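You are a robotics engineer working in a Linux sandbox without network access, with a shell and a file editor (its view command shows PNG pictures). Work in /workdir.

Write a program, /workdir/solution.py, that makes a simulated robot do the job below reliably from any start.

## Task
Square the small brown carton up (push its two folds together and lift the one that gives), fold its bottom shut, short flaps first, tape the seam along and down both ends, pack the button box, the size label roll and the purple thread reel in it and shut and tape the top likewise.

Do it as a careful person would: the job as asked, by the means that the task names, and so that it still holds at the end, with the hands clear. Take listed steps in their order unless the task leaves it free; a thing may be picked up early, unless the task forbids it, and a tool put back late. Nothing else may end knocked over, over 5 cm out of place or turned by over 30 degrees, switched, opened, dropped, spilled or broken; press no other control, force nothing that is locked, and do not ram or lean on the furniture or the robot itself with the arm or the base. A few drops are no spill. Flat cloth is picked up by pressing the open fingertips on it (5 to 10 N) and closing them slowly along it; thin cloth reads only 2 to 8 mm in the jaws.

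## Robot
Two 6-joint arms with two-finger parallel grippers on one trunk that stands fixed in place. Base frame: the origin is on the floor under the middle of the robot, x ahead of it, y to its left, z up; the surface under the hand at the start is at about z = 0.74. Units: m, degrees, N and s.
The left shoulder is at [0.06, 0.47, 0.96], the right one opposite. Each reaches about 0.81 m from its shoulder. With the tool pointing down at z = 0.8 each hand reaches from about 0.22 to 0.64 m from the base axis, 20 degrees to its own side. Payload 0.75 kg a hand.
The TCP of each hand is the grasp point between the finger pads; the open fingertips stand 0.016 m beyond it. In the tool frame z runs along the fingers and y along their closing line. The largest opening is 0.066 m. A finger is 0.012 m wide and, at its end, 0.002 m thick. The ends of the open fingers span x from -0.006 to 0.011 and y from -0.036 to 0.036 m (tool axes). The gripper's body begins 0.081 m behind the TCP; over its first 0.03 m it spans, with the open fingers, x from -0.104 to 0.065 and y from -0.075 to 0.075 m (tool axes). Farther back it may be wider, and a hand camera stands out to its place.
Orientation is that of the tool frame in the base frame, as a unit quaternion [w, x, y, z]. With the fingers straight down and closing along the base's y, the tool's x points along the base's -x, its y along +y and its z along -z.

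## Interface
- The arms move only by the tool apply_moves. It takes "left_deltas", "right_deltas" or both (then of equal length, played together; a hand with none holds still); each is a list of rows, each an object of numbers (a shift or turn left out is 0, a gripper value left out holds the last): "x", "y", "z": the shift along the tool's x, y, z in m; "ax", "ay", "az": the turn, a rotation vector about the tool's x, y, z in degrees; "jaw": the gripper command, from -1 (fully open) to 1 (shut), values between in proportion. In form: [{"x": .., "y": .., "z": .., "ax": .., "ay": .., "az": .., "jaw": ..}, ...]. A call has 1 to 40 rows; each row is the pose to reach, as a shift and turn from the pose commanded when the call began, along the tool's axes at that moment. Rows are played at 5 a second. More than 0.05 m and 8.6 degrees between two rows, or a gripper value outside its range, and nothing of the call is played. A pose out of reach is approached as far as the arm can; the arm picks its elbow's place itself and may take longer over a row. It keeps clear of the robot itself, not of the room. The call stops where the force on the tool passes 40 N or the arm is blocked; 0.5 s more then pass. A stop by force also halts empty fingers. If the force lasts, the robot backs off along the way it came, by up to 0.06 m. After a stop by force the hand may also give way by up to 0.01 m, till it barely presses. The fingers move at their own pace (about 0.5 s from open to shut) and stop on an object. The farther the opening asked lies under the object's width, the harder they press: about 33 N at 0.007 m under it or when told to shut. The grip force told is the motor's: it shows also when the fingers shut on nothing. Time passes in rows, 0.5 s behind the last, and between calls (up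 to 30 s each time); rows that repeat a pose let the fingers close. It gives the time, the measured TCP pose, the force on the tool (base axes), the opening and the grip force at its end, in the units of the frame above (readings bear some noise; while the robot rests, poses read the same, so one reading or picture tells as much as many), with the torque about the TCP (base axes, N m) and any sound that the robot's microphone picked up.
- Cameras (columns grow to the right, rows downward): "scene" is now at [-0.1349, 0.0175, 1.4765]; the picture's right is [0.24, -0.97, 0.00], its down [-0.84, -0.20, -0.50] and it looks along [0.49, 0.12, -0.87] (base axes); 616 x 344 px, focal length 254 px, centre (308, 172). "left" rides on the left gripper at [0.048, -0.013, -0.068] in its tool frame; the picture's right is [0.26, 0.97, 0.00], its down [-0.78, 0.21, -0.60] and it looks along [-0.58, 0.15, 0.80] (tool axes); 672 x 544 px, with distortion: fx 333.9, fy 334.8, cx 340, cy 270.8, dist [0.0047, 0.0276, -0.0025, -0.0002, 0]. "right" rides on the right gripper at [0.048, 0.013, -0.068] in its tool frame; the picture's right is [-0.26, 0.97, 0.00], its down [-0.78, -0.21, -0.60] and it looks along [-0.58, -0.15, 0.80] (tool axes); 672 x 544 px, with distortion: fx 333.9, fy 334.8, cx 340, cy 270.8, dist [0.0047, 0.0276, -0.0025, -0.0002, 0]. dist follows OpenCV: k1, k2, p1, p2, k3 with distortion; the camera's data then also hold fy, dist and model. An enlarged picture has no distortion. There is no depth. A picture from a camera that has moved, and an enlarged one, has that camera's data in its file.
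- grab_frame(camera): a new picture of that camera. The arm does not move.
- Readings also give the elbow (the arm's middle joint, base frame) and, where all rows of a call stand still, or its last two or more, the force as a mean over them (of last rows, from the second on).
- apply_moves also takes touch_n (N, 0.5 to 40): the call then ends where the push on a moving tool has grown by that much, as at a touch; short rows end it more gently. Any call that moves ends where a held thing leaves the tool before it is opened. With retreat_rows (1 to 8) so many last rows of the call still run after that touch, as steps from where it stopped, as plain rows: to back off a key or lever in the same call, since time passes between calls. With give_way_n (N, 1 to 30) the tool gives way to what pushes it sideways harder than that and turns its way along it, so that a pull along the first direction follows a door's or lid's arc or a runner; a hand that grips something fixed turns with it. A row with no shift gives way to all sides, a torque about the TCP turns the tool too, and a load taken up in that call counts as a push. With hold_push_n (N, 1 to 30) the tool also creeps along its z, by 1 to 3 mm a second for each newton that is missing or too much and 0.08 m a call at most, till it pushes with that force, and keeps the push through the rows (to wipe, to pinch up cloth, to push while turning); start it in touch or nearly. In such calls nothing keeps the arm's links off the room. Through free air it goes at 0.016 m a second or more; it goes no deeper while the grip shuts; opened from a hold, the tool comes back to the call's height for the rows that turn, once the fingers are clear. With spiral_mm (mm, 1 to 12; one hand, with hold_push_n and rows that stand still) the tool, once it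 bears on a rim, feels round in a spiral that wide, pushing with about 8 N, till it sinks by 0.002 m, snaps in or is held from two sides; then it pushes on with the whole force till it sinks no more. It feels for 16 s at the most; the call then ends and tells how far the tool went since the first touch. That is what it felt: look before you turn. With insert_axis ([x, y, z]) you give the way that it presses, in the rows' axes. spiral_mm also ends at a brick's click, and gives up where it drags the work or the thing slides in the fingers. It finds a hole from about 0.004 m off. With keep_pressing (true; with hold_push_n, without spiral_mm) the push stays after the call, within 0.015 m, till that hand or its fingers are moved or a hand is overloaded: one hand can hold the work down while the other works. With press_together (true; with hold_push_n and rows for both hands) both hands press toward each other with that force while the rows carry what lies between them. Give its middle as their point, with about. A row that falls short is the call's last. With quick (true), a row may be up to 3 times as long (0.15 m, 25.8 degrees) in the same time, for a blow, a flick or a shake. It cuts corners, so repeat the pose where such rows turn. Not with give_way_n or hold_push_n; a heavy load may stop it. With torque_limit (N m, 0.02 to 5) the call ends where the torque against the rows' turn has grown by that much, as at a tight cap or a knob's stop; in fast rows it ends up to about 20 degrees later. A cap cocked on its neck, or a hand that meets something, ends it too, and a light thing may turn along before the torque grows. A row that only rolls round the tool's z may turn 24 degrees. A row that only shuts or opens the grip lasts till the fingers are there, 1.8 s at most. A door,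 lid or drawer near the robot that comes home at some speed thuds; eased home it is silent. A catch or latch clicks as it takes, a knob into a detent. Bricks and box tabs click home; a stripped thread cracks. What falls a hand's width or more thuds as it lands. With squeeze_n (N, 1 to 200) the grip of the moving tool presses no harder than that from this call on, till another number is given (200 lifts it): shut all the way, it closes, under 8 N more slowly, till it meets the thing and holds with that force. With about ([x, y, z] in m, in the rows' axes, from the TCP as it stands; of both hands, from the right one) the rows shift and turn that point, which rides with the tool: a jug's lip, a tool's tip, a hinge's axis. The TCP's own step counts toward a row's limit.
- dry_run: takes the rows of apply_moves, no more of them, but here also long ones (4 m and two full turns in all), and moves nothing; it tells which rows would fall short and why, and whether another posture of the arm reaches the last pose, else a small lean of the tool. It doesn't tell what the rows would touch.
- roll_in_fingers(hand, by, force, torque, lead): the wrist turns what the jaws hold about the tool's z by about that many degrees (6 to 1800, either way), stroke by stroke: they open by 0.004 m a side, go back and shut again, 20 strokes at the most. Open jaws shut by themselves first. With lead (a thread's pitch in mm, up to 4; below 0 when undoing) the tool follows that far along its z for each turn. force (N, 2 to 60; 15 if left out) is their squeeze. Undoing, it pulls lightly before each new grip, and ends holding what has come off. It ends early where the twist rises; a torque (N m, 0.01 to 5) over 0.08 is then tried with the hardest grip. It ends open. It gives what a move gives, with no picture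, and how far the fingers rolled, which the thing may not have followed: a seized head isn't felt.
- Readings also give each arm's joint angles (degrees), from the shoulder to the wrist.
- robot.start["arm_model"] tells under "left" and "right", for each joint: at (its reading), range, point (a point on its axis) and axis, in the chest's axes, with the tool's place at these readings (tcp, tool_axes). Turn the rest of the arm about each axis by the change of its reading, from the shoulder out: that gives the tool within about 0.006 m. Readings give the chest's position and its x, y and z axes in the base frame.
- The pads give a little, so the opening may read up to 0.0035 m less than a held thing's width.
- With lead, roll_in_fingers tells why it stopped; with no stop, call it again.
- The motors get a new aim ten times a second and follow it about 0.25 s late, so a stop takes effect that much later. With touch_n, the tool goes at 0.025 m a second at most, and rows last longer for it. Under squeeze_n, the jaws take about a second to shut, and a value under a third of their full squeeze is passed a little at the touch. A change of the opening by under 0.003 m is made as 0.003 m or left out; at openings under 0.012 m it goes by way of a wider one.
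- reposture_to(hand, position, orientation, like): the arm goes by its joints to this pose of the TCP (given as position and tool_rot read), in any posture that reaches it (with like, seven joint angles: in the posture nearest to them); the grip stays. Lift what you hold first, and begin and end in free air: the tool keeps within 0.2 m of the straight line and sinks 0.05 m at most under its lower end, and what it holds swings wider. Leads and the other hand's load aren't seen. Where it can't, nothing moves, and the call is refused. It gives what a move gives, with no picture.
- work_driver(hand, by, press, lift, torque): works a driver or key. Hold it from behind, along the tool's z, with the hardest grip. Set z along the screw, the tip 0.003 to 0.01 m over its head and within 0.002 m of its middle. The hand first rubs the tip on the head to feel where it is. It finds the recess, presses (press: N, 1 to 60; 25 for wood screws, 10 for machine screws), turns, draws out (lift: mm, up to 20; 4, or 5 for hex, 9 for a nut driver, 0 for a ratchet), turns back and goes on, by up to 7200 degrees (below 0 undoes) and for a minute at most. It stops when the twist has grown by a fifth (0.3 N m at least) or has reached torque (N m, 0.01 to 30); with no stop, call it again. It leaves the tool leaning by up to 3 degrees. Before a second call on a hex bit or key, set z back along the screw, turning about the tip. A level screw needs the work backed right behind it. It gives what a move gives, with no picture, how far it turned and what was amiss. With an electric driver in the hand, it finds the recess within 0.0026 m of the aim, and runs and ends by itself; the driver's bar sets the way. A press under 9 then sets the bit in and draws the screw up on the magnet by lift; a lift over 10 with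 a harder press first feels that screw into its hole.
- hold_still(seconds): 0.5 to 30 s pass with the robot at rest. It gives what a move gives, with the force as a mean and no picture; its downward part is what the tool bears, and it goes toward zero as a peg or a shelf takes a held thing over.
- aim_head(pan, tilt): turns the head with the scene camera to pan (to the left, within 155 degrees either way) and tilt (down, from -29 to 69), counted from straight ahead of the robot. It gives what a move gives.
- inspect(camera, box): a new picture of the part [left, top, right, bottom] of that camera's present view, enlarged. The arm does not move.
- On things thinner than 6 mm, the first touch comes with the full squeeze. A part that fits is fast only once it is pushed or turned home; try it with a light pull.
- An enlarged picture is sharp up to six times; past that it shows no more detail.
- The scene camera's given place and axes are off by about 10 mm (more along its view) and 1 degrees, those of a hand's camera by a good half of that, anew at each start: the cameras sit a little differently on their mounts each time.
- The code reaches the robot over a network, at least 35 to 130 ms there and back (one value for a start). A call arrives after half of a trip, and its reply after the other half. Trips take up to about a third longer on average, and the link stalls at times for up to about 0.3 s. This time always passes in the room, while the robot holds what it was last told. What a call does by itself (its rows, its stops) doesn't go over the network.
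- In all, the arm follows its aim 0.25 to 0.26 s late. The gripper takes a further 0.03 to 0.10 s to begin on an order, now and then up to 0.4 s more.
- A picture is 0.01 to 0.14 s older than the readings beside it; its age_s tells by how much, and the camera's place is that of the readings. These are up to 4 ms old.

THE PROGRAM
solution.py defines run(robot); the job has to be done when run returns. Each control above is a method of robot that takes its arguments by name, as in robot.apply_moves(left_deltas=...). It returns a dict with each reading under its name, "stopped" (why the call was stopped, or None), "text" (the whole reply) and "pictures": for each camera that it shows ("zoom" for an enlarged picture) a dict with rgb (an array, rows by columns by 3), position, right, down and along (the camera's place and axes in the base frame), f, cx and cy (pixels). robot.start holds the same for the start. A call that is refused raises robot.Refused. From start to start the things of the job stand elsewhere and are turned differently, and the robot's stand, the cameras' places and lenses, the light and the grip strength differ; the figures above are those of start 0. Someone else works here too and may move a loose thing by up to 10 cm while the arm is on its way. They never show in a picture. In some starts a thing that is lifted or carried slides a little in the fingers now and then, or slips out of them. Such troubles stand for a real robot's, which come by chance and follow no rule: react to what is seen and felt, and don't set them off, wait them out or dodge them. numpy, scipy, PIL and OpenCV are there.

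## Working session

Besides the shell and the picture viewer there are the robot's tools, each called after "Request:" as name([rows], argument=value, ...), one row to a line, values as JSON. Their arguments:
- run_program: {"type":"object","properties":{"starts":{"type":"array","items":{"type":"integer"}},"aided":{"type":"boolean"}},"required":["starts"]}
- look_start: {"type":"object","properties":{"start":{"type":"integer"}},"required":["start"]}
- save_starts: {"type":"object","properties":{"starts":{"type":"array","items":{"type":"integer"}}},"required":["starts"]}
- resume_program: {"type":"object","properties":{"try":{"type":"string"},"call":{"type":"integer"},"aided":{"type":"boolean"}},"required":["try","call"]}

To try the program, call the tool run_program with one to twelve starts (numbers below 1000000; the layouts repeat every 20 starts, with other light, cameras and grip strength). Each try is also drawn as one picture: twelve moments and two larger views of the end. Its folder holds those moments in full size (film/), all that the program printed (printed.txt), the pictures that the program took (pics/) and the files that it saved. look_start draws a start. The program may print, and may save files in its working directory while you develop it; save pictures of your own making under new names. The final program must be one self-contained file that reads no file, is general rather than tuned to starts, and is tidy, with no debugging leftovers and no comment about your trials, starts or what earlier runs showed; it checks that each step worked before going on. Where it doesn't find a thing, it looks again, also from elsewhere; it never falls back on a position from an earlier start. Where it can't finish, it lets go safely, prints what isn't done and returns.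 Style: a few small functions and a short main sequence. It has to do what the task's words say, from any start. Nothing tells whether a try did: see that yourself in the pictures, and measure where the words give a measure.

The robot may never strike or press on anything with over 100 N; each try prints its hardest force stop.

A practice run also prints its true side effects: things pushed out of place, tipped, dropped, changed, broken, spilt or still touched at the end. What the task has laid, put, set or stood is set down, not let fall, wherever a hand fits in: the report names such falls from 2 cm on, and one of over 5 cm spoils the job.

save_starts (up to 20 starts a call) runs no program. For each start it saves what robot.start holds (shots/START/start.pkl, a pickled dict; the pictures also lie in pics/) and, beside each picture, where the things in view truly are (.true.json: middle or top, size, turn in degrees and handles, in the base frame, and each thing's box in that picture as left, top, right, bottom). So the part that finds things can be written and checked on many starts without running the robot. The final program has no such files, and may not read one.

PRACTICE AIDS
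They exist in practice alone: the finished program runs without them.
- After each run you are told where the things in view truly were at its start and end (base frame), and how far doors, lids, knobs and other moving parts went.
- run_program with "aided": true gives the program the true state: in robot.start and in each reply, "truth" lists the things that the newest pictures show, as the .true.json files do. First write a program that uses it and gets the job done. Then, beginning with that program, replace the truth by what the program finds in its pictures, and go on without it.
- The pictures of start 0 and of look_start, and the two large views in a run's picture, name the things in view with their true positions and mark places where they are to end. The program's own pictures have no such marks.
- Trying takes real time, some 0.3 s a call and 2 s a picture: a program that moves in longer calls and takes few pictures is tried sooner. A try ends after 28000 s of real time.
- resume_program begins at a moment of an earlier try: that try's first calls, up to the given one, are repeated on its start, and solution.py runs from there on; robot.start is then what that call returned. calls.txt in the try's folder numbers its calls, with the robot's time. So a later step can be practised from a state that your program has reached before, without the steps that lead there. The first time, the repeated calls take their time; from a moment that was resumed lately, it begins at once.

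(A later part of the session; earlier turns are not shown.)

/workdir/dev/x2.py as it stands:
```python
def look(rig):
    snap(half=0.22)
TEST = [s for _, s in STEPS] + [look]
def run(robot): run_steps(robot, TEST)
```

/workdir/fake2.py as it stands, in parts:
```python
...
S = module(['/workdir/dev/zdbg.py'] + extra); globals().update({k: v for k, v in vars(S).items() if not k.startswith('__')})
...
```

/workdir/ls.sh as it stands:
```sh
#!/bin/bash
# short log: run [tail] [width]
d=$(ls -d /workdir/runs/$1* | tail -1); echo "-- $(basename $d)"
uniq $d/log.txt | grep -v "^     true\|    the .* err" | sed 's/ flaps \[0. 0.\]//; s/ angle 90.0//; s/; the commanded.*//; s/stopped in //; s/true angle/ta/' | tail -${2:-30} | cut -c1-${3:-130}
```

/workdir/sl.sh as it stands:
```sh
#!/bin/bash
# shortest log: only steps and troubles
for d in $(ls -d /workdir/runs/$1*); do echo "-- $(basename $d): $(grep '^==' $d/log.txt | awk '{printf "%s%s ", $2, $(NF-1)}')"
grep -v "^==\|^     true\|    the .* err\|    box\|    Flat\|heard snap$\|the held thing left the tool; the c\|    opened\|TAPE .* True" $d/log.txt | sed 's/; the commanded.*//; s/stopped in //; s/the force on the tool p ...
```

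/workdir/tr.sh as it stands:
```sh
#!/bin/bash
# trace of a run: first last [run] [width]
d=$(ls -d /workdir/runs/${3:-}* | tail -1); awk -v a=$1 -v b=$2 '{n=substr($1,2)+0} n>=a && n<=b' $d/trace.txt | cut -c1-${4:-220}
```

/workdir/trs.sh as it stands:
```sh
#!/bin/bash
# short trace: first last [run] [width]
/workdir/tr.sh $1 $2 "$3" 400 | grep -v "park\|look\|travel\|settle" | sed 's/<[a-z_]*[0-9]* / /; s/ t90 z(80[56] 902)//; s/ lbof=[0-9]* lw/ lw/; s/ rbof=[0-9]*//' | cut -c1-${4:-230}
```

```bash
cd /workdir && cat fake2.py fk.sh
```

```text
"""kinematic stand-in over all layouts: python3 fake2.py [dev/x.py] [layouts]; vision is replaced by what the program expects"""
import sys, os; sys.path.insert(0, '/workdir'); from lib import *
os.makedirs('/tmp/fake', exist_ok=True); extra = [os.path.abspath(sys.argv[1])]; os.chdir('/tmp/fake')
S = module(['/workdir/dev/zdbg.py'] + extra); globals().update({k: v for k, v in vars(S).items() if not k.startswith('__')})
LAY = '''434,-113,-102|364,104|465,52|444,179|399;378,-118,-87|283,24|378,90|532,101|349;354,-58,-89|325,137|445,86|485,166|349;347,-129,-100|437,130|311,56|454,20|349;355,-106,-96|285,63|390,70|518,94|349;392,-161,-92|299,-1|407,67|492,35|349;477,-115,-90|369,50|498,131|507,40|449;427,35,-90|323,178|447,230|593,256|399;353,-155,-84|515,116|369,71|497,21|349;392,-7,-91|338,154|476,189|550,195|399;377,-115,-90|303,113|464,99|543,99|349;477,-15,-90|450,182|542,146|683,195|449;387,-248,-98|328,20|367,-63|520,-57|399;361,-241,-73|572,3|294,-40|391,-43|349;404,-177,-103|343,44|458,54|453,-20|399;343,-106,-102|306,78|432,63|486,164|349;361,-126,-87|302,139|324,35|397,42|349;471,-98,-100|361,68|539,69|444,61|399;418,-84,-91|326,103|444,68|444,143|399;477,-15,-90|383,146|491,146|589,133|449'''.split(';')
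def truth_of(n):
    T = {}
    for f in glob.glob('/workdir/shots/%d/pics/*.true.json' % n): T.update({t['name']: t for t in json.load(open(f))['things']})
    return T
FIRST = [i for i, l in enumerate(source().split('\n')) if '-- squaring up' in l][0]
class Robot:
    class Refused(Exception): pass
    def __init__(s, n):
        s.start = pickle.load(open('/workdir/shots/%d/start.pkl' % n, 'rb')); s.s = dict(s.start); s.issues = {}; s.step = ''; s.t = 0
    def note(s, what, value):
        f = sys._getframe()
        names = []
        while f and (f.f_code.co_filename != '/tmp/sol_cat.py' or f.f_lineno < FIRST or f.f_code.co_name in ('_logged', '_traced', 'go', 'roll', 'push')):
            names.append(f.f_code.co_name); f = f.f_back
        k = (s.step, what + ('@%s%d' % ('P' if 'park' in names else 'T' if 'travel' in names else '', f.f_lineno) if f else '')); s.issues[k] = min(s.issues.get(k, 1e9), value)
    def reply(s): return dict(s.s, text='', stopped=None, clock=s.t, pictures={k: s.start['pictures']['scene'] for k in ('scene', 'zoom')})
    def put(s, a, p, R, jaw=None, like=None):
        h = a.name; tip = p + 0.016 * R[:, 2]; q0 = np.delete(like if like is not None else s.s[h + '_joint angles'], 2); q = a.inverse(tip, R, q0)
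        x, y, z, w = Rotation.from_matrix(R).as_quat()
        s.s[h + '_position'], s.s[h + '_tool_rot'], s.s[h + '_joint angles'] = list(p), [w, x, y, z], list(np.insert(q, 2, 0)); s.cmd[h] = p, R
        if jaw is not None: s.s[h + '_width'] = max(0.033 * (1 - jaw), s.held)
        m = np.minimum(q - [-180, -106, 0, -180, -107, -180], [180, 72, 180, 180, 128, 180] - q); H = h[0].upper()
        if m.min() < 3: s.note(H + ' q%d' % (m.argmin() + 1), m.min())
        if abs(q[4]) < 8: s.note(H + ' q5~0', abs(q[4]))
        if like is None and np.abs(q - q0).max() > 25: s.note(H + ' jump', -np.abs(q - q0).max())
        r = 1000 * a.stretch(a.p, a.R)[2]
        if r < 0: s.note(H + ' reach', r)
        P = tip + a.hull @ R.T; d = 1000 * np.maximum(P[:, 0] - 0.173, P[:, 2] - 0.843).min()
        if d < 3: s.note(H + ' deck', d)
        d = 1000 * ((s.rig.back - P[:, 0]) * 0.866 + (P[:, 2] - 0.74) * 0.5)[(P[:, 2] < 0.98) & (P[:, 1] > s.leaf[0])].min(initial=1)
        if d < 8: s.note(H + ' leaflet', d)
        L = np.vstack([cuboid((-.005, .005), (-.002 - a.jaw / 2, .002 + a.jaw / 2), (0,)), HAND_HULL[18:], cuboid((-.02, .02), (-.014 - a.jaw / 2, .014 + a.jaw / 2), (-0.04,))]); P = tip + L @ R.T
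        if P[4:, 2].min() < 0.745: s.note(H + ' table', 1000 * (P[4:, 2].min() - 0.74))
        g = s.rig.gun; b = s.rig.carton
        if isinstance(b, Box) and s.travelling:
            Q = (np.vstack([P, tip + a.hull[len(HAND_HULL):] @ R.T]) - b.point(0)) @ rot(Z, b.yaw); top = FLAP * max(cos(min(b.long_flaps)), cos(min(b.short_flaps)))
            d = 1000 * np.max([np.abs(Q[:, 0]) - 0.097, np.abs(Q[:, 1]) - 0.068, Q[:, 2] - top], 0).min()
            if d < 12 and b.angle > 60: s.note(H + ' BOX', d)
        for nm, c, rad, top in [(t.name[4:], t.middle, 0.042 if 'box' in t.name else 0.025, t.size[2]) for t in s.rig.goods] + ([('gun', g.point(0.128, 0.028), 0.051, 0.058)] + [('gun', g.point(k), 0.012, 0.047) for k in np.linspace(-0.05, 0.06, 8)]) * ('gun' not in s.step and 'tape' not in s.step):
            d = 1000 * np.maximum(np.hypot(*(P - c)[:, :2].T) - rad, P[:, 2] - 0.74 - top).min()
            if d < 6 and 'pack' not in s.step and 'room' not in s.step: s.note(H + ' ' + nm, d)
    def apply_moves(s, **kw):
        for a in (s.rig.left, s.rig.right):
            p0, R0 = s.cmd[a.name]; rows = kw.get(a.name + '_deltas', [])
            for r in rows:
                p, R = p0 + R0 @ [r[k] for k in 'xyz'], R0 @ Rotation.from_rotvec(np.radians([r['a' + k] for k in 'xyz'])).as_matrix()
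                if norm(p - s.cmd[a.name][0]) > 0.05 or norm(turn_between(R, s.cmd[a.name][1])) > 8.6: s.note('ROW too long', 0)
                s.put(a, p, R, r['jaw'])
            if rows: dt = 0.5 + 0.2 * len(rows)
        s.t += dt; return s.reply()
    def hold_still(s, seconds): s.t += seconds; return s.reply()
    def reposture_to(s, hand, position, orientation, like): s.put(getattr(s.rig, hand), np.array(position), Rotation.from_quat(np.roll(orientation, -1)).as_matrix(), like=like); return s.reply()
    def __getattr__(s, k): return lambda **kw: s.reply()
_tr = Rig.travel
def travel(self, *a, **k):
    self.robot.travelling = True; _tr(self, *a, **k); self.robot.travelling = False
Rig.travel = travel; Robot.travelling = False
Arm.FRICTION = Arm.FRICTION * 0; Arm.DROOP = Arm.DROOP * 0
n_seen = [0]
def _feel(self, depth=0):
    self.shift(-0.0145 * Z); return self.p[2]
Arm.feel = _feel
def fake_flat(rig):
    f = rig.carton; n_seen[0] += 1
    if n_seen[0] > 2: rig.carton = flat_place(rig, f)
    if os.environ.get('YAW'):
        c = rig.carton; yaw = float(os.environ['YAW']); rig.carton = Flat(c.point(0.16) - 0.16 * heading(yaw), yaw)
    return rig.carton
S.snap = lambda *a, **k: None; S.see_grip = lambda rig: (rig.right.move(*gun_pose(rig.carton, GUN_GRIP, 0.12, 0.87 - rig.carton.rim, 85, across=-0.17)), (GUN_GRIP[0], rot(Y, -float(os.environ.get('TURN', 12))) @ GUN_GRIP[1]))[1]; S.see_lifted = lambda rig, flat: replace(flat, opening=42, tilt=0)
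S.see_flat = fake_flat; S.see_box = lambda rig, *a, **k: rig.carton; S.locate = lambda *a, **k: None; S.fit_flat = lambda view, guess, **k: replace(guess, opening=42, tilt=0)
_v = {}
Rig.look = lambda self, *a: _v.setdefault(0, None) or _v.__setitem__(0, View(self.scene, self.camera_error, self.colour_gain)) or _v[0]
S.find_thing = lambda *a: True; S.tape_shows = lambda *a: True; S.roll_ = S.roll; S.roll = lambda *a, **k: (S.roll_(*a, **k), 'rip')[1]
def fake_places(rig, thing, keep_clear):
    kx, ky = rig.robot.k; rad = 0.62 * thing.size[0]
    places = [replace(thing, middle=middle, yaw=60) for middle in cuboid(np.arange(0.29, 0.6, 0.015), np.arange(-0.05, 0.22, 0.015), (TABLE,))]
    return [q for q in places if q.gap(keep_clear) > 0.012 and max(0.25, kx - 0.17) + 0.055 < q.middle[0] < rig.back - rad and q.middle[1] < ky - 0.06 - rad and all(o.gap(q.middle[None]) > rad for o in rig.goods if o is not thing)]
def fp(rig, thing, keep):
    P = fake_places(rig, thing, keep)
    if 'room' in rig.robot.step:
        d = np.array([thing.gap(k[None]) for k in keep]); MOVES.append('[%s %s gap %d n%d]' % (thing.name[4], 'pin' if d.argmin() < len(HAND_HULL) else 'spot' if d.argmin() < len(HAND_HULL) + 72 else 'flat', 1000 * d.min(), len(P)))
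    return P
S.free_places = fp
_pu = S.pick_up; MOVES = []
def pick(rig, arm, thing, yaw, pitch):
    MOVES.append('%s:%s%s(%d,%d)y%d p%d e%d' % (rig.robot.step[-4:], arm.name[0], thing.name[4], *(1000 * thing.middle[:2]), wrap(yaw), pitch, ease(rig, arm, thing, yaw, pitch))); return _pu(rig, arm, thing, yaw, pitch)
S.pick_up = pick
if hasattr(S, 'fake_patch'): S.fake_patch(S)
ALL = {}
for n in [int(k) for k in sys.argv[2].split(',')] if len(sys.argv) > 2 else range(20):
    r = Robot(n); rig = r.rig = S.G[0] = Rig(r); rig.n = 0; r.cmd = {a.name: a.sent for a in (rig.left, rig.right)}; n_seen[0] = 0
    f = [np.array(eval(x + ',')) / 1000 for x in LAY[n].split('|')]; T = truth_of(n)
    rig.carton = Flat(at_height(f[0], TABLE) - 0.095 * heading(1000 * f[0][2]), 1000 * f[0][2]); rig.back = max(f[4][0] + 0.17, rig.carton.fold[0] + 0.112); pass
    rig.goods = [button_box(), reel(), label_roll()]; rig.gun = tape_gun(); g = T.get('red tape gun', {'handles': [[f[4][0] - 0.005, f[0][1] - 0.335]], 'yaw': (n * 7) % 25 - 8})
    for t, p, nm in zip(rig.goods, (f[1], f[3], f[2]), ('button box', 'purple thread reel', 'size label roll')): t.middle, t.yaw = at_height(p, TABLE), T.get(nm, {}).get('yaw', 0)
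    rig.gun.middle, rig.gun.yaw = at_height(g['handles'][0], TABLE), g['yaw']
    r.k = f[4][0], T.get('green thumb knob', {'centre': [0, 0.11 + 0.05 * round((f[0][1] + 0.215) / 0.05)]})['centre'][1]; MOVES.clear()
    r.leaf = [rig.gun.middle[1] + 0.14]; r.step = 'park'; r.held = 0; rig.park(rig.left, rig.right)
    for k, step in enumerate(S.TEST):
        if step.__name__ in ('survey', 'calibrate', 'find_everything'): continue
        r.step = '%d%s' % (k, step.__name__); r.held = 0.022 if 'gun' in r.step or 'tape' in r.step else 0.047 if 'pack' in r.step or 'room' in r.step else 0.005
        try: step(rig)
        except Failed as e: r.note('FAILED ' + str(e), 0)
    if os.environ.get('MOVES'): print(n, r.k[1], ' '.join(MOVES))
    for (st, w), v in r.issues.items(): ALL.setdefault((st, w.split('@')[0]), []).append((v, n, w.split('@')[-1]))
print('t=%d' % r.t)
for (st, w), L in sorted(ALL.items(), key=lambda x: int(''.join(c for c in x[0][0] if c.isdigit()) or 0)):
    if w.endswith('reach'): L = [x for x in L if x[2][0] != 'P']
    if L: print('%-20s %-14s %4.0f lay %d @%s | lays %s lines %s' % (st, w, *min(L), ','.join(map(str, sorted({x[1] for x in L}))), ','.join(sorted({x[2] for x in L}))))
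#!/bin/bash
cd /workdir; for k in 0,1,2,3,4,5,6,7,8,9 10,11,12,13,14,15,16,17,18,19; do MOVES=1 python3 fake2.py ${1:-dev/x2.py} $k > /tmp/fk$k.txt 2>&1 & done; wait
cat /tmp/fk0,* /tmp/fk10,* | grep "^[0-9]* 0\." | sed 's/pack://g; s/room://g' > /tmp/moves.txt
cat /tmp/fk0,* /tmp/fk10,* | grep -v "^[0-9]* 0\." | sort -n | cut -c1-150
```

```bash
cd /workdir && python3 - <<'EOF'
s=open('fake2.py').read()
s=s.replace("S.roll = lambda *a, **k: (S.roll_(*a, **k), 'rip')[1]","S.roll = lambda rig, *a, **k: (S.roll_(rig, *a, **k), setattr(rig, 'heard', 'rip, rip'), np.array([0.106, 0, 0.012]))[2]")
open('fake2.py','w').write(s)
EOF
./fk.sh dev/x2.py 2>&1 | cut -c1-130 | tail -40
```

```text
park                 L reach          -5 lay 13 @L reach | lays 13 lines L reach
t=1269
t=1273
4open_and_stand      L button box      2 lay 19 @929 | lays 17,19 lines 929,931
4open_and_stand      L button box     -4 lay 5 @931 | lays 4,5,6,7,9 lines 929,931,935
4open_and_stand      L deck            0 lay 18 @927 | lays 18 lines 927,928
4open_and_stand      L q2              2 lay 12 @929 | lays 12,13 lines 929,931,935
4open_and_stand      L reach          -8 lay 12 @931 | lays 12,13 lines 929,931
4open_and_stand      L table           3 lay 19 @929 | lays 10,11,14,15,16,17,18,19 lines 929,931
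4open_and_stand      L table           3 lay 7 @929 | lays 0,1,2,3,4,5,6,7,8,9 lines 929,931
4open_and_stand      R gun            -3 lay 2 @950 | lays 2 lines 948,950
8tape                L q2              2 lay 6 @1257 | lays 6 lines 1257,1261
8tape                L reach          -4 lay 6 @1261 | lays 6 lines 1256,1257,1261
9turn_over           L thread reel     6 lay 14 @1370 | lays 14 lines 1370
10pack               L leaflet       -22 lay 8 @1412 | lays 1,4,7,8 lines 1412,1414,1415
10pack               L leaflet       -58 lay 13 @1412 | lays 10,11,13 lines 1410,1412,1414,1415,1459,T1460
10pack               L q2              3 lay 8 @1412 | lays 8 lines 1412,1414
10pack               L reach          -0 lay 19 @1459 | lays 19 lines 1459
10pack               L reach          -1 lay 8 @1459 | lays 8 lines 1459
10pack               R reach         -34 lay 12 @1494 | lays 10,11,12,13,14,15,16,17,18,19 lines 1494,T1409
10pack               R reach         -36 lay 4 @1494 | lays 0,1,2,3,4,5,6,7,8,9 lines 1494,T1409
12fold_long_flaps    R BOX            11 lay 13 @P1130 | lays 13,16 lines P1130
12fold_long_flaps    R BOX            11 lay 5 @P1130 | lays 3,5,8 lines P1130
13tape               L q2              2 lay 17 @1257 | lays 11,12,13,14,17,19 lines 1256,1257,1261
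13tape               L q2              2 lay 5 @1257 | lays 5,6 lines 1256,1257,1261
13tape               L reach         -13 lay 12 @1257 | lays 11,12,13,14,17,19 lines 1257
13tape               L reach         -17 lay 6 @1257 | lays 5,6 lines 1256,1257,1261
```

Request:
run_program(starts=[21,25,27,33], aided=true)

```text
start 21: the program ran to its end; ended at 1451 s after 537 calls; force stops 0; side effects: none; picture: runs/082_start21/film.png
truly, at the start (base frame, m): small brown carton middle [0.378, -0.118, 0.742], turned -87.0 degrees; button box middle [0.283, 0.024, 0.756], turned 83.0 degrees; small brown carton inside top [0.336, -0.12, 0.808], turned -87.0 degrees; size label roll middle [0.378, 0.09, 0.755], turned 88.0 degrees; purple thread reel middle [0.532, 0.101, 0.769], turned 134.0 degrees; green thumb knob middle [0.349, 0.21, 0.757], turned -90.0 degrees; blue thumb knob middle [0.401, 0.21, 0.757], turned -90.0 degrees; tension spring middle [0.349, 0.26, 0.757], turned -90.0 degrees; yellow thumb knob middle [0.453, 0.21, 0.757], turned -90.0 degrees; tension spring middle [0.401, 0.26, 0.757], turned -90.0 degrees; spring peg board middle [0.427, 0.235, 0.747], turned -90.0 degrees; tension spring middle [0.453, 0.26, 0.757], turned -90.0 degrees; red thumb knob middle [0.505, 0.21, 0.757], turned -90.0 degrees; small brown carton left bottom flap middle [0.299, -0.092, 0.748], turned to 0.0 degrees (shut 90.0, open 0.0); small brown carton front bottom flap middle [0.297, -0.122, 0.742], turned to 0.0 degrees (shut 90.0, open 0.0); small brown carton back bottom flap middle [0.305, -0.252, 0.75], turned to 0.0 degrees (shut 90.0, open 0.0)
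truly, at the end (base frame, m): small brown carton middle [0.397, -0.085, 0.79], turned -35.0 degrees; button box middle [0.333, -0.101, 0.763], turned 56.0 degrees; size label roll middle [0.393, -0.131, 0.761], turned 50.0 degrees; purple thread reel middle [0.348, -0.175, 0.774], turned 60.0 degrees; tension spring middle [0.349, 0.26, 0.757], turned -90.0 degrees; eyelet bar middle [0.362, 0.44, 0.75], turned -88.0 degrees; tension spring middle [0.401, 0.26, 0.757], turned -90.0 degrees; green thumb knob middle [0.349, 0.21, 0.757], turned -90.0 degrees; blue thumb knob middle [0.401, 0.21, 0.757], turned -90.0 degrees; tension spring middle [0.453, 0.26, 0.757], turned -90.0 degrees; spring peg board middle [0.427, 0.235, 0.747], turned -90.0 degrees; yellow t-shirt middle [0.436, -0.707, 0.763], its own corners (two of the hem, then the upper outer ends) [[0.347, -0.727, 0.742], [0.417, -0.786, 0.755], [0.492, -0.795, 0.751], [0.401, -0.606, 0.741]], the middle of its top edge [0.543, -0.74, 0.754], 24% lying open; yellow thumb knob middle [0.453, 0.21, 0.757], turned -90.0 degrees; tension spring middle [0.505, 0.26, 0.757], turned -90.0 degrees; red tape gun middle [0.513, -0.481, 0.769], turned -2.0 degrees; red thumb knob middle [0.505, 0.21, 0.757], turned -90.0 degrees
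truly, parts that move: small brown carton left bottom flap turns from 90 (shut) to 0 (open) degrees: 0 at the start, -1.6 to 142.9 on the way, 89.7 at the end; small brown carton front bottom flap turns from 90 (shut) to 0 (open) degrees: 0 at the start, -1.3 to 90.4 on the way, 90 at the end; small brown carton back bottom flap turns from 90 (shut) to 0 (open) degrees: 0 at the start, -1.4 to 90.4 on the way, 90 at the end; small brown carton back wall turns from 90 (shut) to 0 (open) degrees: 178 at the start, 48.4 to 178 on the way, 91.9 at the end; small brown carton back top flap turns from 90 (shut) to 0 (open) degrees: 0 at the start, -1.4 to 90.4 on the way, 90 at the end; small brown carton left wall turns from 90 (shut) to 0 (open) degrees: 2 at the start, 2 to 131.6 on the way, 88.1 at the end; small brown carton left top flap turns from 90 (shut) to 0 (open) degrees: 0 at the start, 0 to 142.4 on the way, 90 at the end; small brown carton front top flap turns from 90 (shut) to 0 (open) degrees: 0 at the start, -1.4 to 90.4 on the way, 90.4 at the end

start 25: the program ran to its end; ended at 338 s after 160 calls; force stops 0; side effects: none; picture: runs/082_start25/film.png
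truly, at the start (base frame, m): small brown carton middle [0.392, -0.161, 0.742], turned -92.0 degrees; button box middle [0.299, -0.001, 0.756], turned -90.0 degrees; small brown carton inside top [0.35, -0.16, 0.808], turned -92.0 degrees; size label roll middle [0.407, 0.067, 0.755], turned 43.0 degrees; purple thread reel middle [0.492, 0.034, 0.769], turned 34.0 degrees; small brown carton back wall middle [0.388, -0.291, 0.75], turned to 178.0 degrees (shut 90.0, open 0.0); green thumb knob middle [0.349, 0.21, 0.757], turned -90.0 degrees; blue thumb knob middle [0.401, 0.21, 0.757], turned -90.0 degrees; small brown carton back top flap middle [0.47, -0.293, 0.75], turned to 0.0 degrees (shut 90.0, open 0.0); small brown carton back bottom flap middle [0.307, -0.288, 0.75], turned to 0.0 degrees (shut 90.0, open 0.0); small brown carton left bottom flap middle [0.316, -0.129, 0.748], turned to 0.0 degrees (shut 90.0, open 0.0); small brown carton left wall middle [0.393, -0.131, 0.748], turned to 2.0 degrees (shut 90.0, open 0.0); yellow thumb knob middle [0.453, 0.21, 0.757], turned -90.0 degrees; tension spring middle [0.349, 0.26, 0.757], turned -90.0 degrees; tension spring middle [0.401, 0.26, 0.757], turned -90.0 degrees; spring peg board middle [0.427, 0.235, 0.747], turned -90.0 degrees
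truly, at the end (base frame, m): small brown carton middle [0.319, -0.125, 0.742], turned -72.0 degrees; button box middle [0.293, 0.023, 0.756], turned -83.0 degrees; small brown carton inside top [0.279, -0.138, 0.808], turned -72.0 degrees; size label roll middle [0.407, 0.067, 0.755], turned 43.0 degrees; purple thread reel middle [0.492, 0.034, 0.769], turned 34.0 degrees; tension spring middle [0.349, 0.26, 0.757], turned -90.0 degrees; eyelet bar middle [0.362, 0.44, 0.75], turned -88.0 degrees; tension spring middle [0.401, 0.26, 0.757], turned -90.0 degrees; green thumb knob middle [0.349, 0.21, 0.757], turned -90.0 degrees; red tape gun middle [0.434, -0.483, 0.769], turned 2.0 degrees; blue thumb knob middle [0.401, 0.21, 0.757], turned -90.0 degrees; tension spring middle [0.453, 0.26, 0.757], turned -90.0 degrees; spring peg board middle [0.427, 0.235, 0.747], turned -90.0 degrees; yellow t-shirt middle [0.436, -0.707, 0.763], its own corners (two of the hem, then the upper outer ends) [[0.347, -0.727, 0.742], [0.417, -0.786, 0.755], [0.491, -0.795, 0.751], [0.401, -0.606, 0.741]], the middle of its top edge [0.543, -0.74, 0.754], 24% lying open; yellow thumb knob middle [0.453, 0.21, 0.757], turned -90.0 degrees; small brown carton right bottom flap middle [0.294, -0.301, 0.749], turned to 0.8 degrees (shut 90.0, open 0.0)
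truly, parts that move: small brown carton back wall turns from 90 (shut) to 0 (open) degrees: 178 at the start, 129.2 to 178 on the way, 173.8 at the end; small brown carton back top flap turns from 90 (shut) to 0 (open) degrees: 0 at the start, -1.1 to 0 on the way, -0.6 at the end; small brown carton back bottom flap turns from 90 (shut) to 0 (open) degrees: 0 at the start, -8.3 to 0 on the way, -0.9 at the end; small brown carton left bottom flap turns from 90 (shut) to 0 (open) degrees: 0 at the start, 0 to 7.4 on the way, 0.3 at the end; small brown carton left wall turns from 90 (shut) to 0 (open) degrees: 2 at the start, 2 to 50.8 on the way, 6.2 at the end; small brown carton front bottom flap turns from 90 (shut) to 0 (open) degrees: 0 at the start, -7.2 to 0.2 on the way, 0.1 at the end; small brown carton left top flap turns from 90 (shut) to 0 (open) degrees: 0 at the start, -1.1 to 0 on the way, -0.8 at the end; small brown carton front top flap turns from 90 (shut) to 0 (open) degrees: 0 at the start, 0 to 1.7 on the way, 1.1 at the end

start 27: the program ran to its end; ended at 421 s after 148 calls; force stops 0; side effects: none; picture: runs/082_start27/film.png
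truly, at the start (base frame, m): small brown carton middle [0.427, 0.035, 0.742], turned -90.0 degrees; button box middle [0.323, 0.178, 0.756], turned 143.0 degrees; small brown carton inside top [0.385, 0.035, 0.808], turned -90.0 degrees; size label roll middle [0.447, 0.23, 0.755], turned -90.0 degrees; purple thread reel middle [0.593, 0.256, 0.769], turned 13.0 degrees; small brown carton back bottom flap middle [0.346, -0.095, 0.75], turned to 0.0 degrees (shut 90.0, open 0.0); small brown carton front bottom flap middle [0.346, 0.035, 0.742], turned to 0.0 degrees (shut 90.0, open 0.0); small brown carton left bottom flap middle [0.35, 0.065, 0.748], turned to 0.0 degrees (shut 90.0, open 0.0); green thumb knob middle [0.399, 0.36, 0.757], turned -90.0 degrees; small brown carton back wall middle [0.427, -0.095, 0.75], turned to 178.0 degrees (shut 90.0, open 0.0); blue thumb knob middle [0.451, 0.36, 0.757], turned -90.0 degrees; small brown carton left wall middle [0.427, 0.065, 0.748], turned to 2.0 degrees (shut 90.0, open 0.0); tension spring middle [0.399, 0.41, 0.757], turned -90.0 degrees; yellow thumb knob middle [0.503, 0.36, 0.757], turned -90.0 degrees; tension spring middle [0.451, 0.41, 0.757], turned -90.0 degrees; spring peg board middle [0.477, 0.385, 0.747], turned -90.0 degrees
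truly, at the end (base frame, m): small brown carton middle [0.417, -0.06, 0.774], turned -88.0 degrees; button box middle [0.323, 0.185, 0.756], turned 147.0 degrees; small brown carton inside top [0.462, -0.077, 0.711], turned -88.0 degrees; size label roll middle [0.447, 0.23, 0.755], turned -90.0 degrees; purple thread reel middle [0.593, 0.256, 0.769], turned 13.0 degrees; green thumb knob middle [0.399, 0.36, 0.757], turned -90.0 degrees; tension spring middle [0.399, 0.41, 0.757], turned -90.0 degrees; blue thumb knob middle [0.451, 0.36, 0.757], turned -90.0 degrees; tension spring middle [0.451, 0.41, 0.757], turned -90.0 degrees; yellow t-shirt middle [0.486, -0.557, 0.763], its own corners (two of the hem, then the upper outer ends) [[0.397, -0.577, 0.742], [0.467, -0.636, 0.755], [0.541, -0.645, 0.751], [0.451, -0.456, 0.741]], the middle of its top edge [0.593, -0.59, 0.754], 24% lying open; spring peg board middle [0.477, 0.385, 0.747], turned -90.0 degrees; yellow thumb knob middle [0.503, 0.36, 0.757], turned -90.0 degrees; tension spring middle [0.503, 0.41, 0.757], turned -90.0 degrees; small brown carton right top flap middle [0.346, -0.22, 0.803], turned to -0.9 degrees (shut 90.0, open 0.0); eyelet bar middle [0.412, 0.59, 0.75], turned -88.0 degrees; red thumb knob middle [0.555, 0.36, 0.757], turned -90.0 degrees
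truly, parts that move: small brown carton back bottom flap turns from 90 (shut) to 0 (open) degrees: 0 at the start, -1.5 to 0.4 on the way, 0.4 at the end; small brown carton front bottom flap turns from 90 (shut) to 0 (open) degrees: 0 at the start, -0.8 to 0 on the way, -0.1 at the end; small brown carton left bottom flap turns from 90 (shut) to 0 (open) degrees: 0 at the start, 0 to 1.1 on the way, 0.6 at the end; small brown carton back wall turns from 90 (shut) to 0 (open) degrees: 178 at the start, 129.7 to 178 on the way, 167.6 at the end; small brown carton left wall turns from 90 (shut) to 0 (open) degrees: 2 at the start, 2 to 50.3 on the way, 12.4 at the end; small brown carton left top flap turns from 90 (shut) to 0 (open) degrees: 0 at the start, 0 to 1.4 on the way, 1.4 at the end; small brown carton right bottom flap turns from 90 (shut) to 0 (open) degrees: -0 at the start, -0 to 5.9 on the way, 0.6 at the end; small brown carton front top flap turns from 90 (shut) to 0 (open) degrees: 0 at the start, -0.4 to 0.5 on the way, -0.4 at the end

start 33: the program ran to its end; ended at 1949 s after 822 calls; force stops 3, the hardest at 45 N; side effects: none; picture: runs/082_start33/film.png
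truly, at the start (base frame, m): small brown carton middle [0.361, -0.241, 0.742], turned -73.0 degrees; button box middle [0.572, 0.003, 0.756], turned -18.0 degrees; small brown carton inside top [0.321, -0.253, 0.808], turned -73.0 degrees; size label roll middle [0.294, -0.04, 0.755], turned -21.0 degrees; purple thread reel middle [0.391, -0.043, 0.769], turned -178.0 degrees; green thumb knob middle [0.349, 0.11, 0.757], turned -90.0 degrees; blue thumb knob middle [0.401, 0.11, 0.757], turned -90.0 degrees; tension spring middle [0.349, 0.16, 0.757], turned -90.0 degrees; yellow thumb knob middle [0.453, 0.11, 0.757], turned -90.0 degrees; spring peg board middle [0.427, 0.135, 0.747], turned -90.0 degrees; small brown carton left wall middle [0.353, -0.212, 0.748], turned to 2.0 degrees (shut 90.0, open 0.0); tension spring middle [0.453, 0.16, 0.757], turned -90.0 degrees; small brown carton left top flap middle [0.427, -0.189, 0.748], turned to 0.0 degrees (shut 90.0, open 0.0); small brown carton left bottom flap middle [0.279, -0.235, 0.748], turned to 0.0 degrees (shut 90.0, open 0.0); red thumb knob middle [0.505, 0.11, 0.757], turned -90.0 degrees; small brown carton back wall middle [0.4, -0.365, 0.75], turned to 178.0 degrees (shut 90.0, open 0.0)
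truly, at the end (base frame, m): small brown carton middle [0.334, 0.001, 0.854], turned -180.0 degrees; button box middle [0.572, 0.003, 0.756], turned -18.0 degrees; small brown carton inside top [0.334, -0.065, 0.896], turned -180.0 degrees; size label roll middle [0.417, 0.027, 0.755], turned -21.0 degrees; purple thread reel middle [0.283, 0.024, 0.769], turned 81.0 degrees; eyelet bar middle [0.362, 0.34, 0.75], turned -88.0 degrees; red tape gun middle [0.42, -0.568, 0.769], turned 14.0 degrees; tension spring middle [0.349, 0.16, 0.757], turned -90.0 degrees; disc peg board middle [0.427, 0.545, 0.753], turned -90.0 degrees; green thumb knob middle [0.349, 0.11, 0.757], turned -90.0 degrees; tension spring middle [0.453, 0.16, 0.757], turned -90.0 degrees; blue thumb knob middle [0.401, 0.11, 0.757], turned -90.0 degrees; spring peg board middle [0.427, 0.135, 0.747], turned -90.0 degrees; small brown carton front bottom flap middle [0.334, -0.032, 0.902], turned to 90.1 degrees (shut 90.0, open 0.0); yellow t-shirt middle [0.403, -0.806, 0.762], its own corners (two of the hem, then the upper outer ends) [[0.333, -0.848, 0.742], [0.419, -0.885, 0.755], [0.496, -0.866, 0.774], [0.339, -0.723, 0.741]], the middle of its top edge [0.523, -0.792, 0.762], 23% lying open; yellow thumb knob middle [0.453, 0.11, 0.757], turned -90.0 degrees
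truly, parts that move: small brown carton left wall turns from 90 (shut) to 0 (open) degrees: 2 at the start, 2 to 132.1 on the way, 87 at the end; small brown carton left top flap turns from 90 (shut) to 0 (open) degrees: 0 at the start, -1.4 to 0 on the way, -0.5 at the end; small brown carton left bottom flap turns from 90 (shut) to 0 (open) degrees: 0 at the start, -0.8 to 143.7 on the way, 90 at the end; small brown carton back wall turns from 90 (shut) to 0 (open) degrees: 178 at the start, 47.9 to 178 on the way, 93 at the end; small brown carton back bottom flap turns from 90 (shut) to 0 (open) degrees: 0 at the start, -8.7 to 90.4 on the way, 90.4 at the end; small brown carton back top flap turns from 90 (shut) to 0 (open) degrees: 0 at the start, -3.2 to 4.5 on the way, 2 at the end; small brown carton front bottom flap turns from 90 (shut) to 0 (open) degrees: 0 at the start, -7.5 to 90.4 on the way, 90.1 at the end; small brown carton front top flap turns from 90 (shut) to 0 (open) degrees: 0 at the start, -2.7 to 6.3 on the way, 1.2 at the end
```

```bash
cd /workdir; ./sl.sh 082
```

```text
-- 082_start21: 0#0 1#8 2#26 3#33 4#34 5#88 6#107 7#158 8#186 9#255 10#271 11#387 12#428 13#465 14#535 end#536 
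    cal 7 7 (-5 -3 -8) [ 0.9  0.  -0.6] L [-0.1 -0.1  0.2 -0.   1.4  0. ] R [-1.5  0.   0.7  2.   1.2  0. ]
  #52 SHORT left hand : row 6 (row 6: the arm would meet the robot's body; short by 0.008 m and 0.0 degrees)
    GRIP ('(7 0 0)', ([  0., -15.,   0.]))
    GRIP ('(6 0 0)', ([  0. , -14.9,   0. ]))
  #513 heard rip, snap, rip
-- 082_start25: 0#0 1#7 2#25 3#32 4#33 5#114 6#115 
    cal 7 6 (-3 7 18) [-0.4  0.1 -0.2] L [ 1.4  0.3 -0.6 -4.2 -0.   0. ] R [ 0.7 -0.5  0.5 -3.  -0.6  0. ]
  #51 SHORT left hand : row 6 (row 6: the arm would meet the robot's body; short by 0.017 m and 0.0 degrees)
FAILED Failed('the carton could not be turned') set_in_place:1048 < fold_short_flaps:1104 < run_steps:1616
-- 082_start27: 0#0 1#8 2#26 3#33 4#34 5#76 
    cal 7 6 (-20 7 21) [ 0.1  0.  -1.2] L [ 1.4  0.1  0.2 -4.6 -0.4  0. ] R [ 0.5  0.2  0.7 -2.8 -0.8  0. ]
FAILED Failed('the carton would not stay square') square_up:1007 < run_steps:1616
-- 082_start33: 0#0 1#7 2#25 3#32 4#81 5#251 6#271 7#331 8#373 
    cal 6 7 (-6 -1 8) [-0.6 -1.6 -0. ] L [-0.4 -0.1  0.2 -0.4 -0.5  0. ] R [-0.5  0.1  0.3  0.6 -2.9  0. ]
  #113 SHORT left hand : row 6 (row 6: the arm would meet the robot's body; short by 0.016 m and 0.0 degrees)
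  #185 STOP row 20 (left hand): force at 40 N 
    GRIP ('(14 0 0)', ([  0. , -15.4,   0. ]))
    TAPE ran False
    GRIP ('(16 0 0)', ([  0. , -13.1,   0. ]))
    TAPE shows False
    GRIP ('(13 0 0)', ([  0. , -16.1,   0. ]))
    TAPE ran False
    GRIP ('(15 0 0)', ([  0. , -11.9,   0. ]))
    TAPE ran False
    GRIP ('(15 0 0)', ([  0. , -10.5,   0. ]))
    TAPE ran False
    GRIP ('(15 0 0)', ([ 0. , -9.3,  0. ]))
    TAPE ran False
  #787 heard thud
  #787 DROPPED something slipped out of the fingers
  #814 STOP row 12 (right hand): force at 45 N 
  #816 STOP row 6 (right hand): force at 43 N 
FAILED Failed('the tape would not hold') tape:1337 < run_steps:1616
```

```bash
cd /workdir && ./ls.sh 082_start25 40 170; ./trs.sh 33 114 082_start25 200 | cut -c1-190
```

```text
-- 082_start25
== 0 survey #0 t=0
== 1 calibrate #7 t=9
    cal 7 6 (-3 7 18) [-0.4  0.1 -0.2] L [ 1.4  0.3 -0.6 -4.2 -0.   0. ] R [ 0.7 -0.5  0.5 -3.  -0.6  0. ]
== 2 find_everything #25 t=41
== 3 make_room #32 t=43
    Flat (392 -161) yaw -92.2 err (0 0) -0.2
== 4 open_and_stand #33 t=43
    Flat (392 -161) yaw -92.3 err (0 0) -0.3
    Flat (411 -118) yaw -89.7 err (0 0) -0.7
  #51 SHORT left hand out of reach, approached as far as the arm can: row 6 (row 6: the arm would meet the robot's body; short by 0.017 m and 0.0 degrees)
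    opened 13 tilt 17 (425 -114 766) y-84 t14 z(740 792) babof=-8 fbof=-7 lbof=7 rbof=8
    Flat (421 -118) yaw -86.2 err (-4 -4) -2.2
    Flat (423 -113) yaw -90.6 err (1 -1) -0.6
    opened 49 tilt 2 (436 -123 742) y-89 t0 z(740 744) lw=51 rbof=6
    Flat (439 -124) yaw -88.8 err (3 -1) 0.2
    opened 17 tilt -0 (435 -111 742) y-90 t0 z(740 744) lw=18
    Flat (439 -112) yaw -90.3 err (4 -1) -0.3
== 5 square_up #114 t=226
    box #115 (223 -146) yaw -70.3 angle 97.0 err (-115 40) 1.7 ta 6.2
== 6 fold_short_flaps #115 t=226
    box #116 (223 -148) yaw -70.9 angle 93.2 err (-116 39) 1.1 ta 6.2
    box #127 (223 -147) yaw -70.5 angle 93.6 err (-116 40) 1.5 ta 6.2
    box #138 (223 -148) yaw -70.8 angle 95.8 err (-115 38) 1.2 ta 6.2
    box #149 (223 -147) yaw -70.8 angle 94.5 err (-116 40) 1.2 ta 6.2
FAILED Failed('the carton could not be turned') set_in_place:1048 < fold_short_flaps:1104 < run_steps:1616
#36 t52 drag_into889 |R (385 -224 761) e(-4 -3 -4) F(2 1 4) w66
#39 t56 feel236 |R (390 -221 756) e(0 0 21) F(-2 0 2) w66 STOP touch
#40 t57 feel236 |R (391 -219 756) e(2 1 30) F(-1 0 0) w66 || (394 -160 742) y-92 t0 z(740 743)  STOP touch
#41 t60 drag_into893 |R (424 -186 755) e(10 -6 12) F(-7 -10 16) w66 || (425 -126 742) y-90 t0 z(740 743) 
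#42 t62 drag_into895 |R (420 -180 756) e(15 -6 12) F(8 1 5) w66 || (420 -121 742) y-90 t0 z(740 744) 
#43 t63 drag_into895 |R (412 -178 756) e(13 -3 12) F(9 2 4) w66 || (413 -118 742) y-89 t0 z(740 744) 
#44 t65 drag_into896 |R (412 -178 785) e(0 0 -1) F(0 1 -6) w66 || (411 -118 742) y-89 t0 z(740 743) 
#51 t83 lift_fold920 |L (291 -127 767) e(2 4 7) F(2 0 4) w0 |R (341 -331 783) e(-1 -1 -3) F(0 1 5) w66
#52 t85 feel236 |R (345 -332 770) e(4 -1 17) F(-3 -3 -1) w65 STOP touch
#53 t86 feel236 |R (346 -332 770) e(0 0 30) F(-2 -2 1) w65 STOP touch
#54 t87 feel236 |L (292 -129 767) e(1 -2 30) F(0 1 -1) w0 STOP touch
#55 t89 lift_fold924 |L (288 -131 790) e(2 1 0) F(3 -11 -5) w0
#56 t90 creep229 |L (288 -133 787) e(1 -1 4) F(-3 12 4) w0
#57 t91 creep229 |L (292 -133 782) e(2 -1 4) F(-2 9 5) w0
#58 t92 creep229 |L (292 -131 774) e(0 0 -1) F(-3 8 4) w0
#59 t93 creep229 |L (292 -133 773) e(-4 -1 -1) F(-4 12 3) w0
#60 t94 creep229 |L (300 -131 774) e(0 0 0) F(-3 10 4) w0
#61 t95 creep229 |L (302 -131 773) e(-2 0 0) F(-5 11 3) w0
#62 t98 lift_fold926 |L (312 -136 757) e(1 -5 8) F(-3 9 8) w0 || (413 -121 742) y-89 t0 z(740 743) 
#63 t100 lift_fold927 |R (348 -317 771) e(6 -9 1) F(2 -8 -8) w66 || (416 -118 742) y-88 t0 z(740 744) 
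#64 t106 lift_fold928 |L (329 -141 781) e(5 -10 32) F(-10 22 25) w0 |R (357 -297 849) e(15 -29 -4) F(1 -20 -16) w66 || (425 -114 766) y-84 t14 z(740 792) babof=-8 fbof=-7 lbof=7
#66 t110 lift_fold930 |R (343 -308 771) e(0 0 1) F(-2 1 6) w66 || (424 -112 752) y-86 t4 z(746 758)
#67 t111 lift_fold931 |R (344 -358 787) e(1 -1 2) F(-3 2 -7) w66 || (424 -118 742) y-89 t0 z(740 744) 
#68 t117 lift_fold932 |L (295 -127 874) e(2 4 -5) F(0 0 -5) w0 || (422 -112 742) y-90 t0 z(740 744) 
#75 t134 lift_fold920 |L (301 -117 749) e(0 8 -11) F(2 -1 3) w0 |R (349 -323 784) e(-2 1 -2) F(-2 0 5) w66
#78 t138 feel236 |R (351 -324 770) e(0 0 14) F(-2 -1 -3) w65 STOP touch
#79 t139 feel236 |R (351 -324 770) e(0 0 30) F(-2 0 -2) w65 STOP touch
#80 t141 feel236 |L (300 -126 747) e(0 -1 17) F(3 -7 0) w0 STOP touch
#81 t142 feel236 |L (301 -127 747) e(0 -1 30) F(-2 1 0) w0 STOP touch
#82 t144 lift_fold924 |L (300 -124 770) e(2 0 2) F(4 -12 -6) w0
#83 t145 creep229 |L (300 -127 767) e(1 -2 6) F(-2 12 4) w0
#84 t146 creep229 |L (299 -126 758) e(-2 -1 1) F(-3 10 5) w0
#85 t147 creep229 |L (304 -126 756) e(1 -1 2) F(-3 6 4) w0
#86 t148 creep229 |L (307 -124 750) e(0 1 -2) F(-4 10 4) w0
#87 t149 creep229 |L (310 -124 752) e(-1 0 0) F(-4 12 4) w0 || (422 -113 742) y-90 t0 z(740 744) 
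#88 t150 creep229 |L (314 -126 751) e(-1 -1 0) F(-5 11 3) w0 || (426 -113 742) y-91 t0 z(740 744) 
#89 t153 lift_fold926 |L (321 -137 750) e(-2 -12 22) F(-6 9 16) w0 || (433 -121 742) y-89 t0 z(740 744) 
#90 t155 lift_fold927 |R (354 -306 772) e(3 -4 2) F(-3 -4 -9) w66 || (433 -121 742) y-89 t0 z(740 744) lw=7
#91 t160 lift_fold928 |L (325 -141 750) e(-10 -16 22) F(-9 12 16) w0 |R (353 -268 853) e(1 -5 0) F(-2 -5 -9) w66 || (436 -123 742) y-89 t0 z(740 744) lw=51
#93 t164 lift_fold930 |R (351 -297 795) e(-1 0 2) F(-2 0 7) w66 || (436 -123 742) y-89 t0 z(740 744) lw=20
#94 t166 lift_fold931 |R (348 -347 810) e(-2 1 2) F(-2 1 -7) w66
#95 t171 lift_fold932 |L (308 -121 854) e(3 3 -4) F(2 -9 -4) w0 || (435 -111 742) y-90 t0 z(740 744) lw=18
#102 t188 stand_up945 |R (436 -327 790) e(-2 4 0) F(-5 0 9) w65
#105 t196 stand_up947 |R (439 -272 877) e(0 -6 -6) F(1 1 4) w40 || (434 -103 770) y-89 t17 z(740 799) lw=20
#106 t197 stand_up947 |R (439 -281 862) e(0 -6 -4) F(2 0 4) w8 || (433 -95 779) y-89 t23 z(740 818) 
#107 t199 stand_up951 |R (397 -333 925) e(1 -5 -5) F(2 1 3) w8 || (392 -131 903) y-90 t5 z(892 915) 
#108 t204 stand_up952 |R (398 -336 926) e(2 -8 -4) F(-8 0 1) w7 || (398 -134 876) y-91 t86 z(802 949) 
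#109 t209 stand_up953 |R (398 -333 843) e(2 -5 1) F(-3 -2 12) w7 || (389 -124 854) y-89 t87 z(806 902) 
#110 t214 stand_up955 |R (396 -334 838) e(0 -6 -4) F(1 -1 3) w66 || (321 -126 766) y-71 t15 z(740 791) lw=14
#111 t216 stand_up956 |R (397 -394 850) e(2 -6 -2) F(-5 3 2) w66 || (319 -125 742) y-72 t0 z(740 743) lw=6
```

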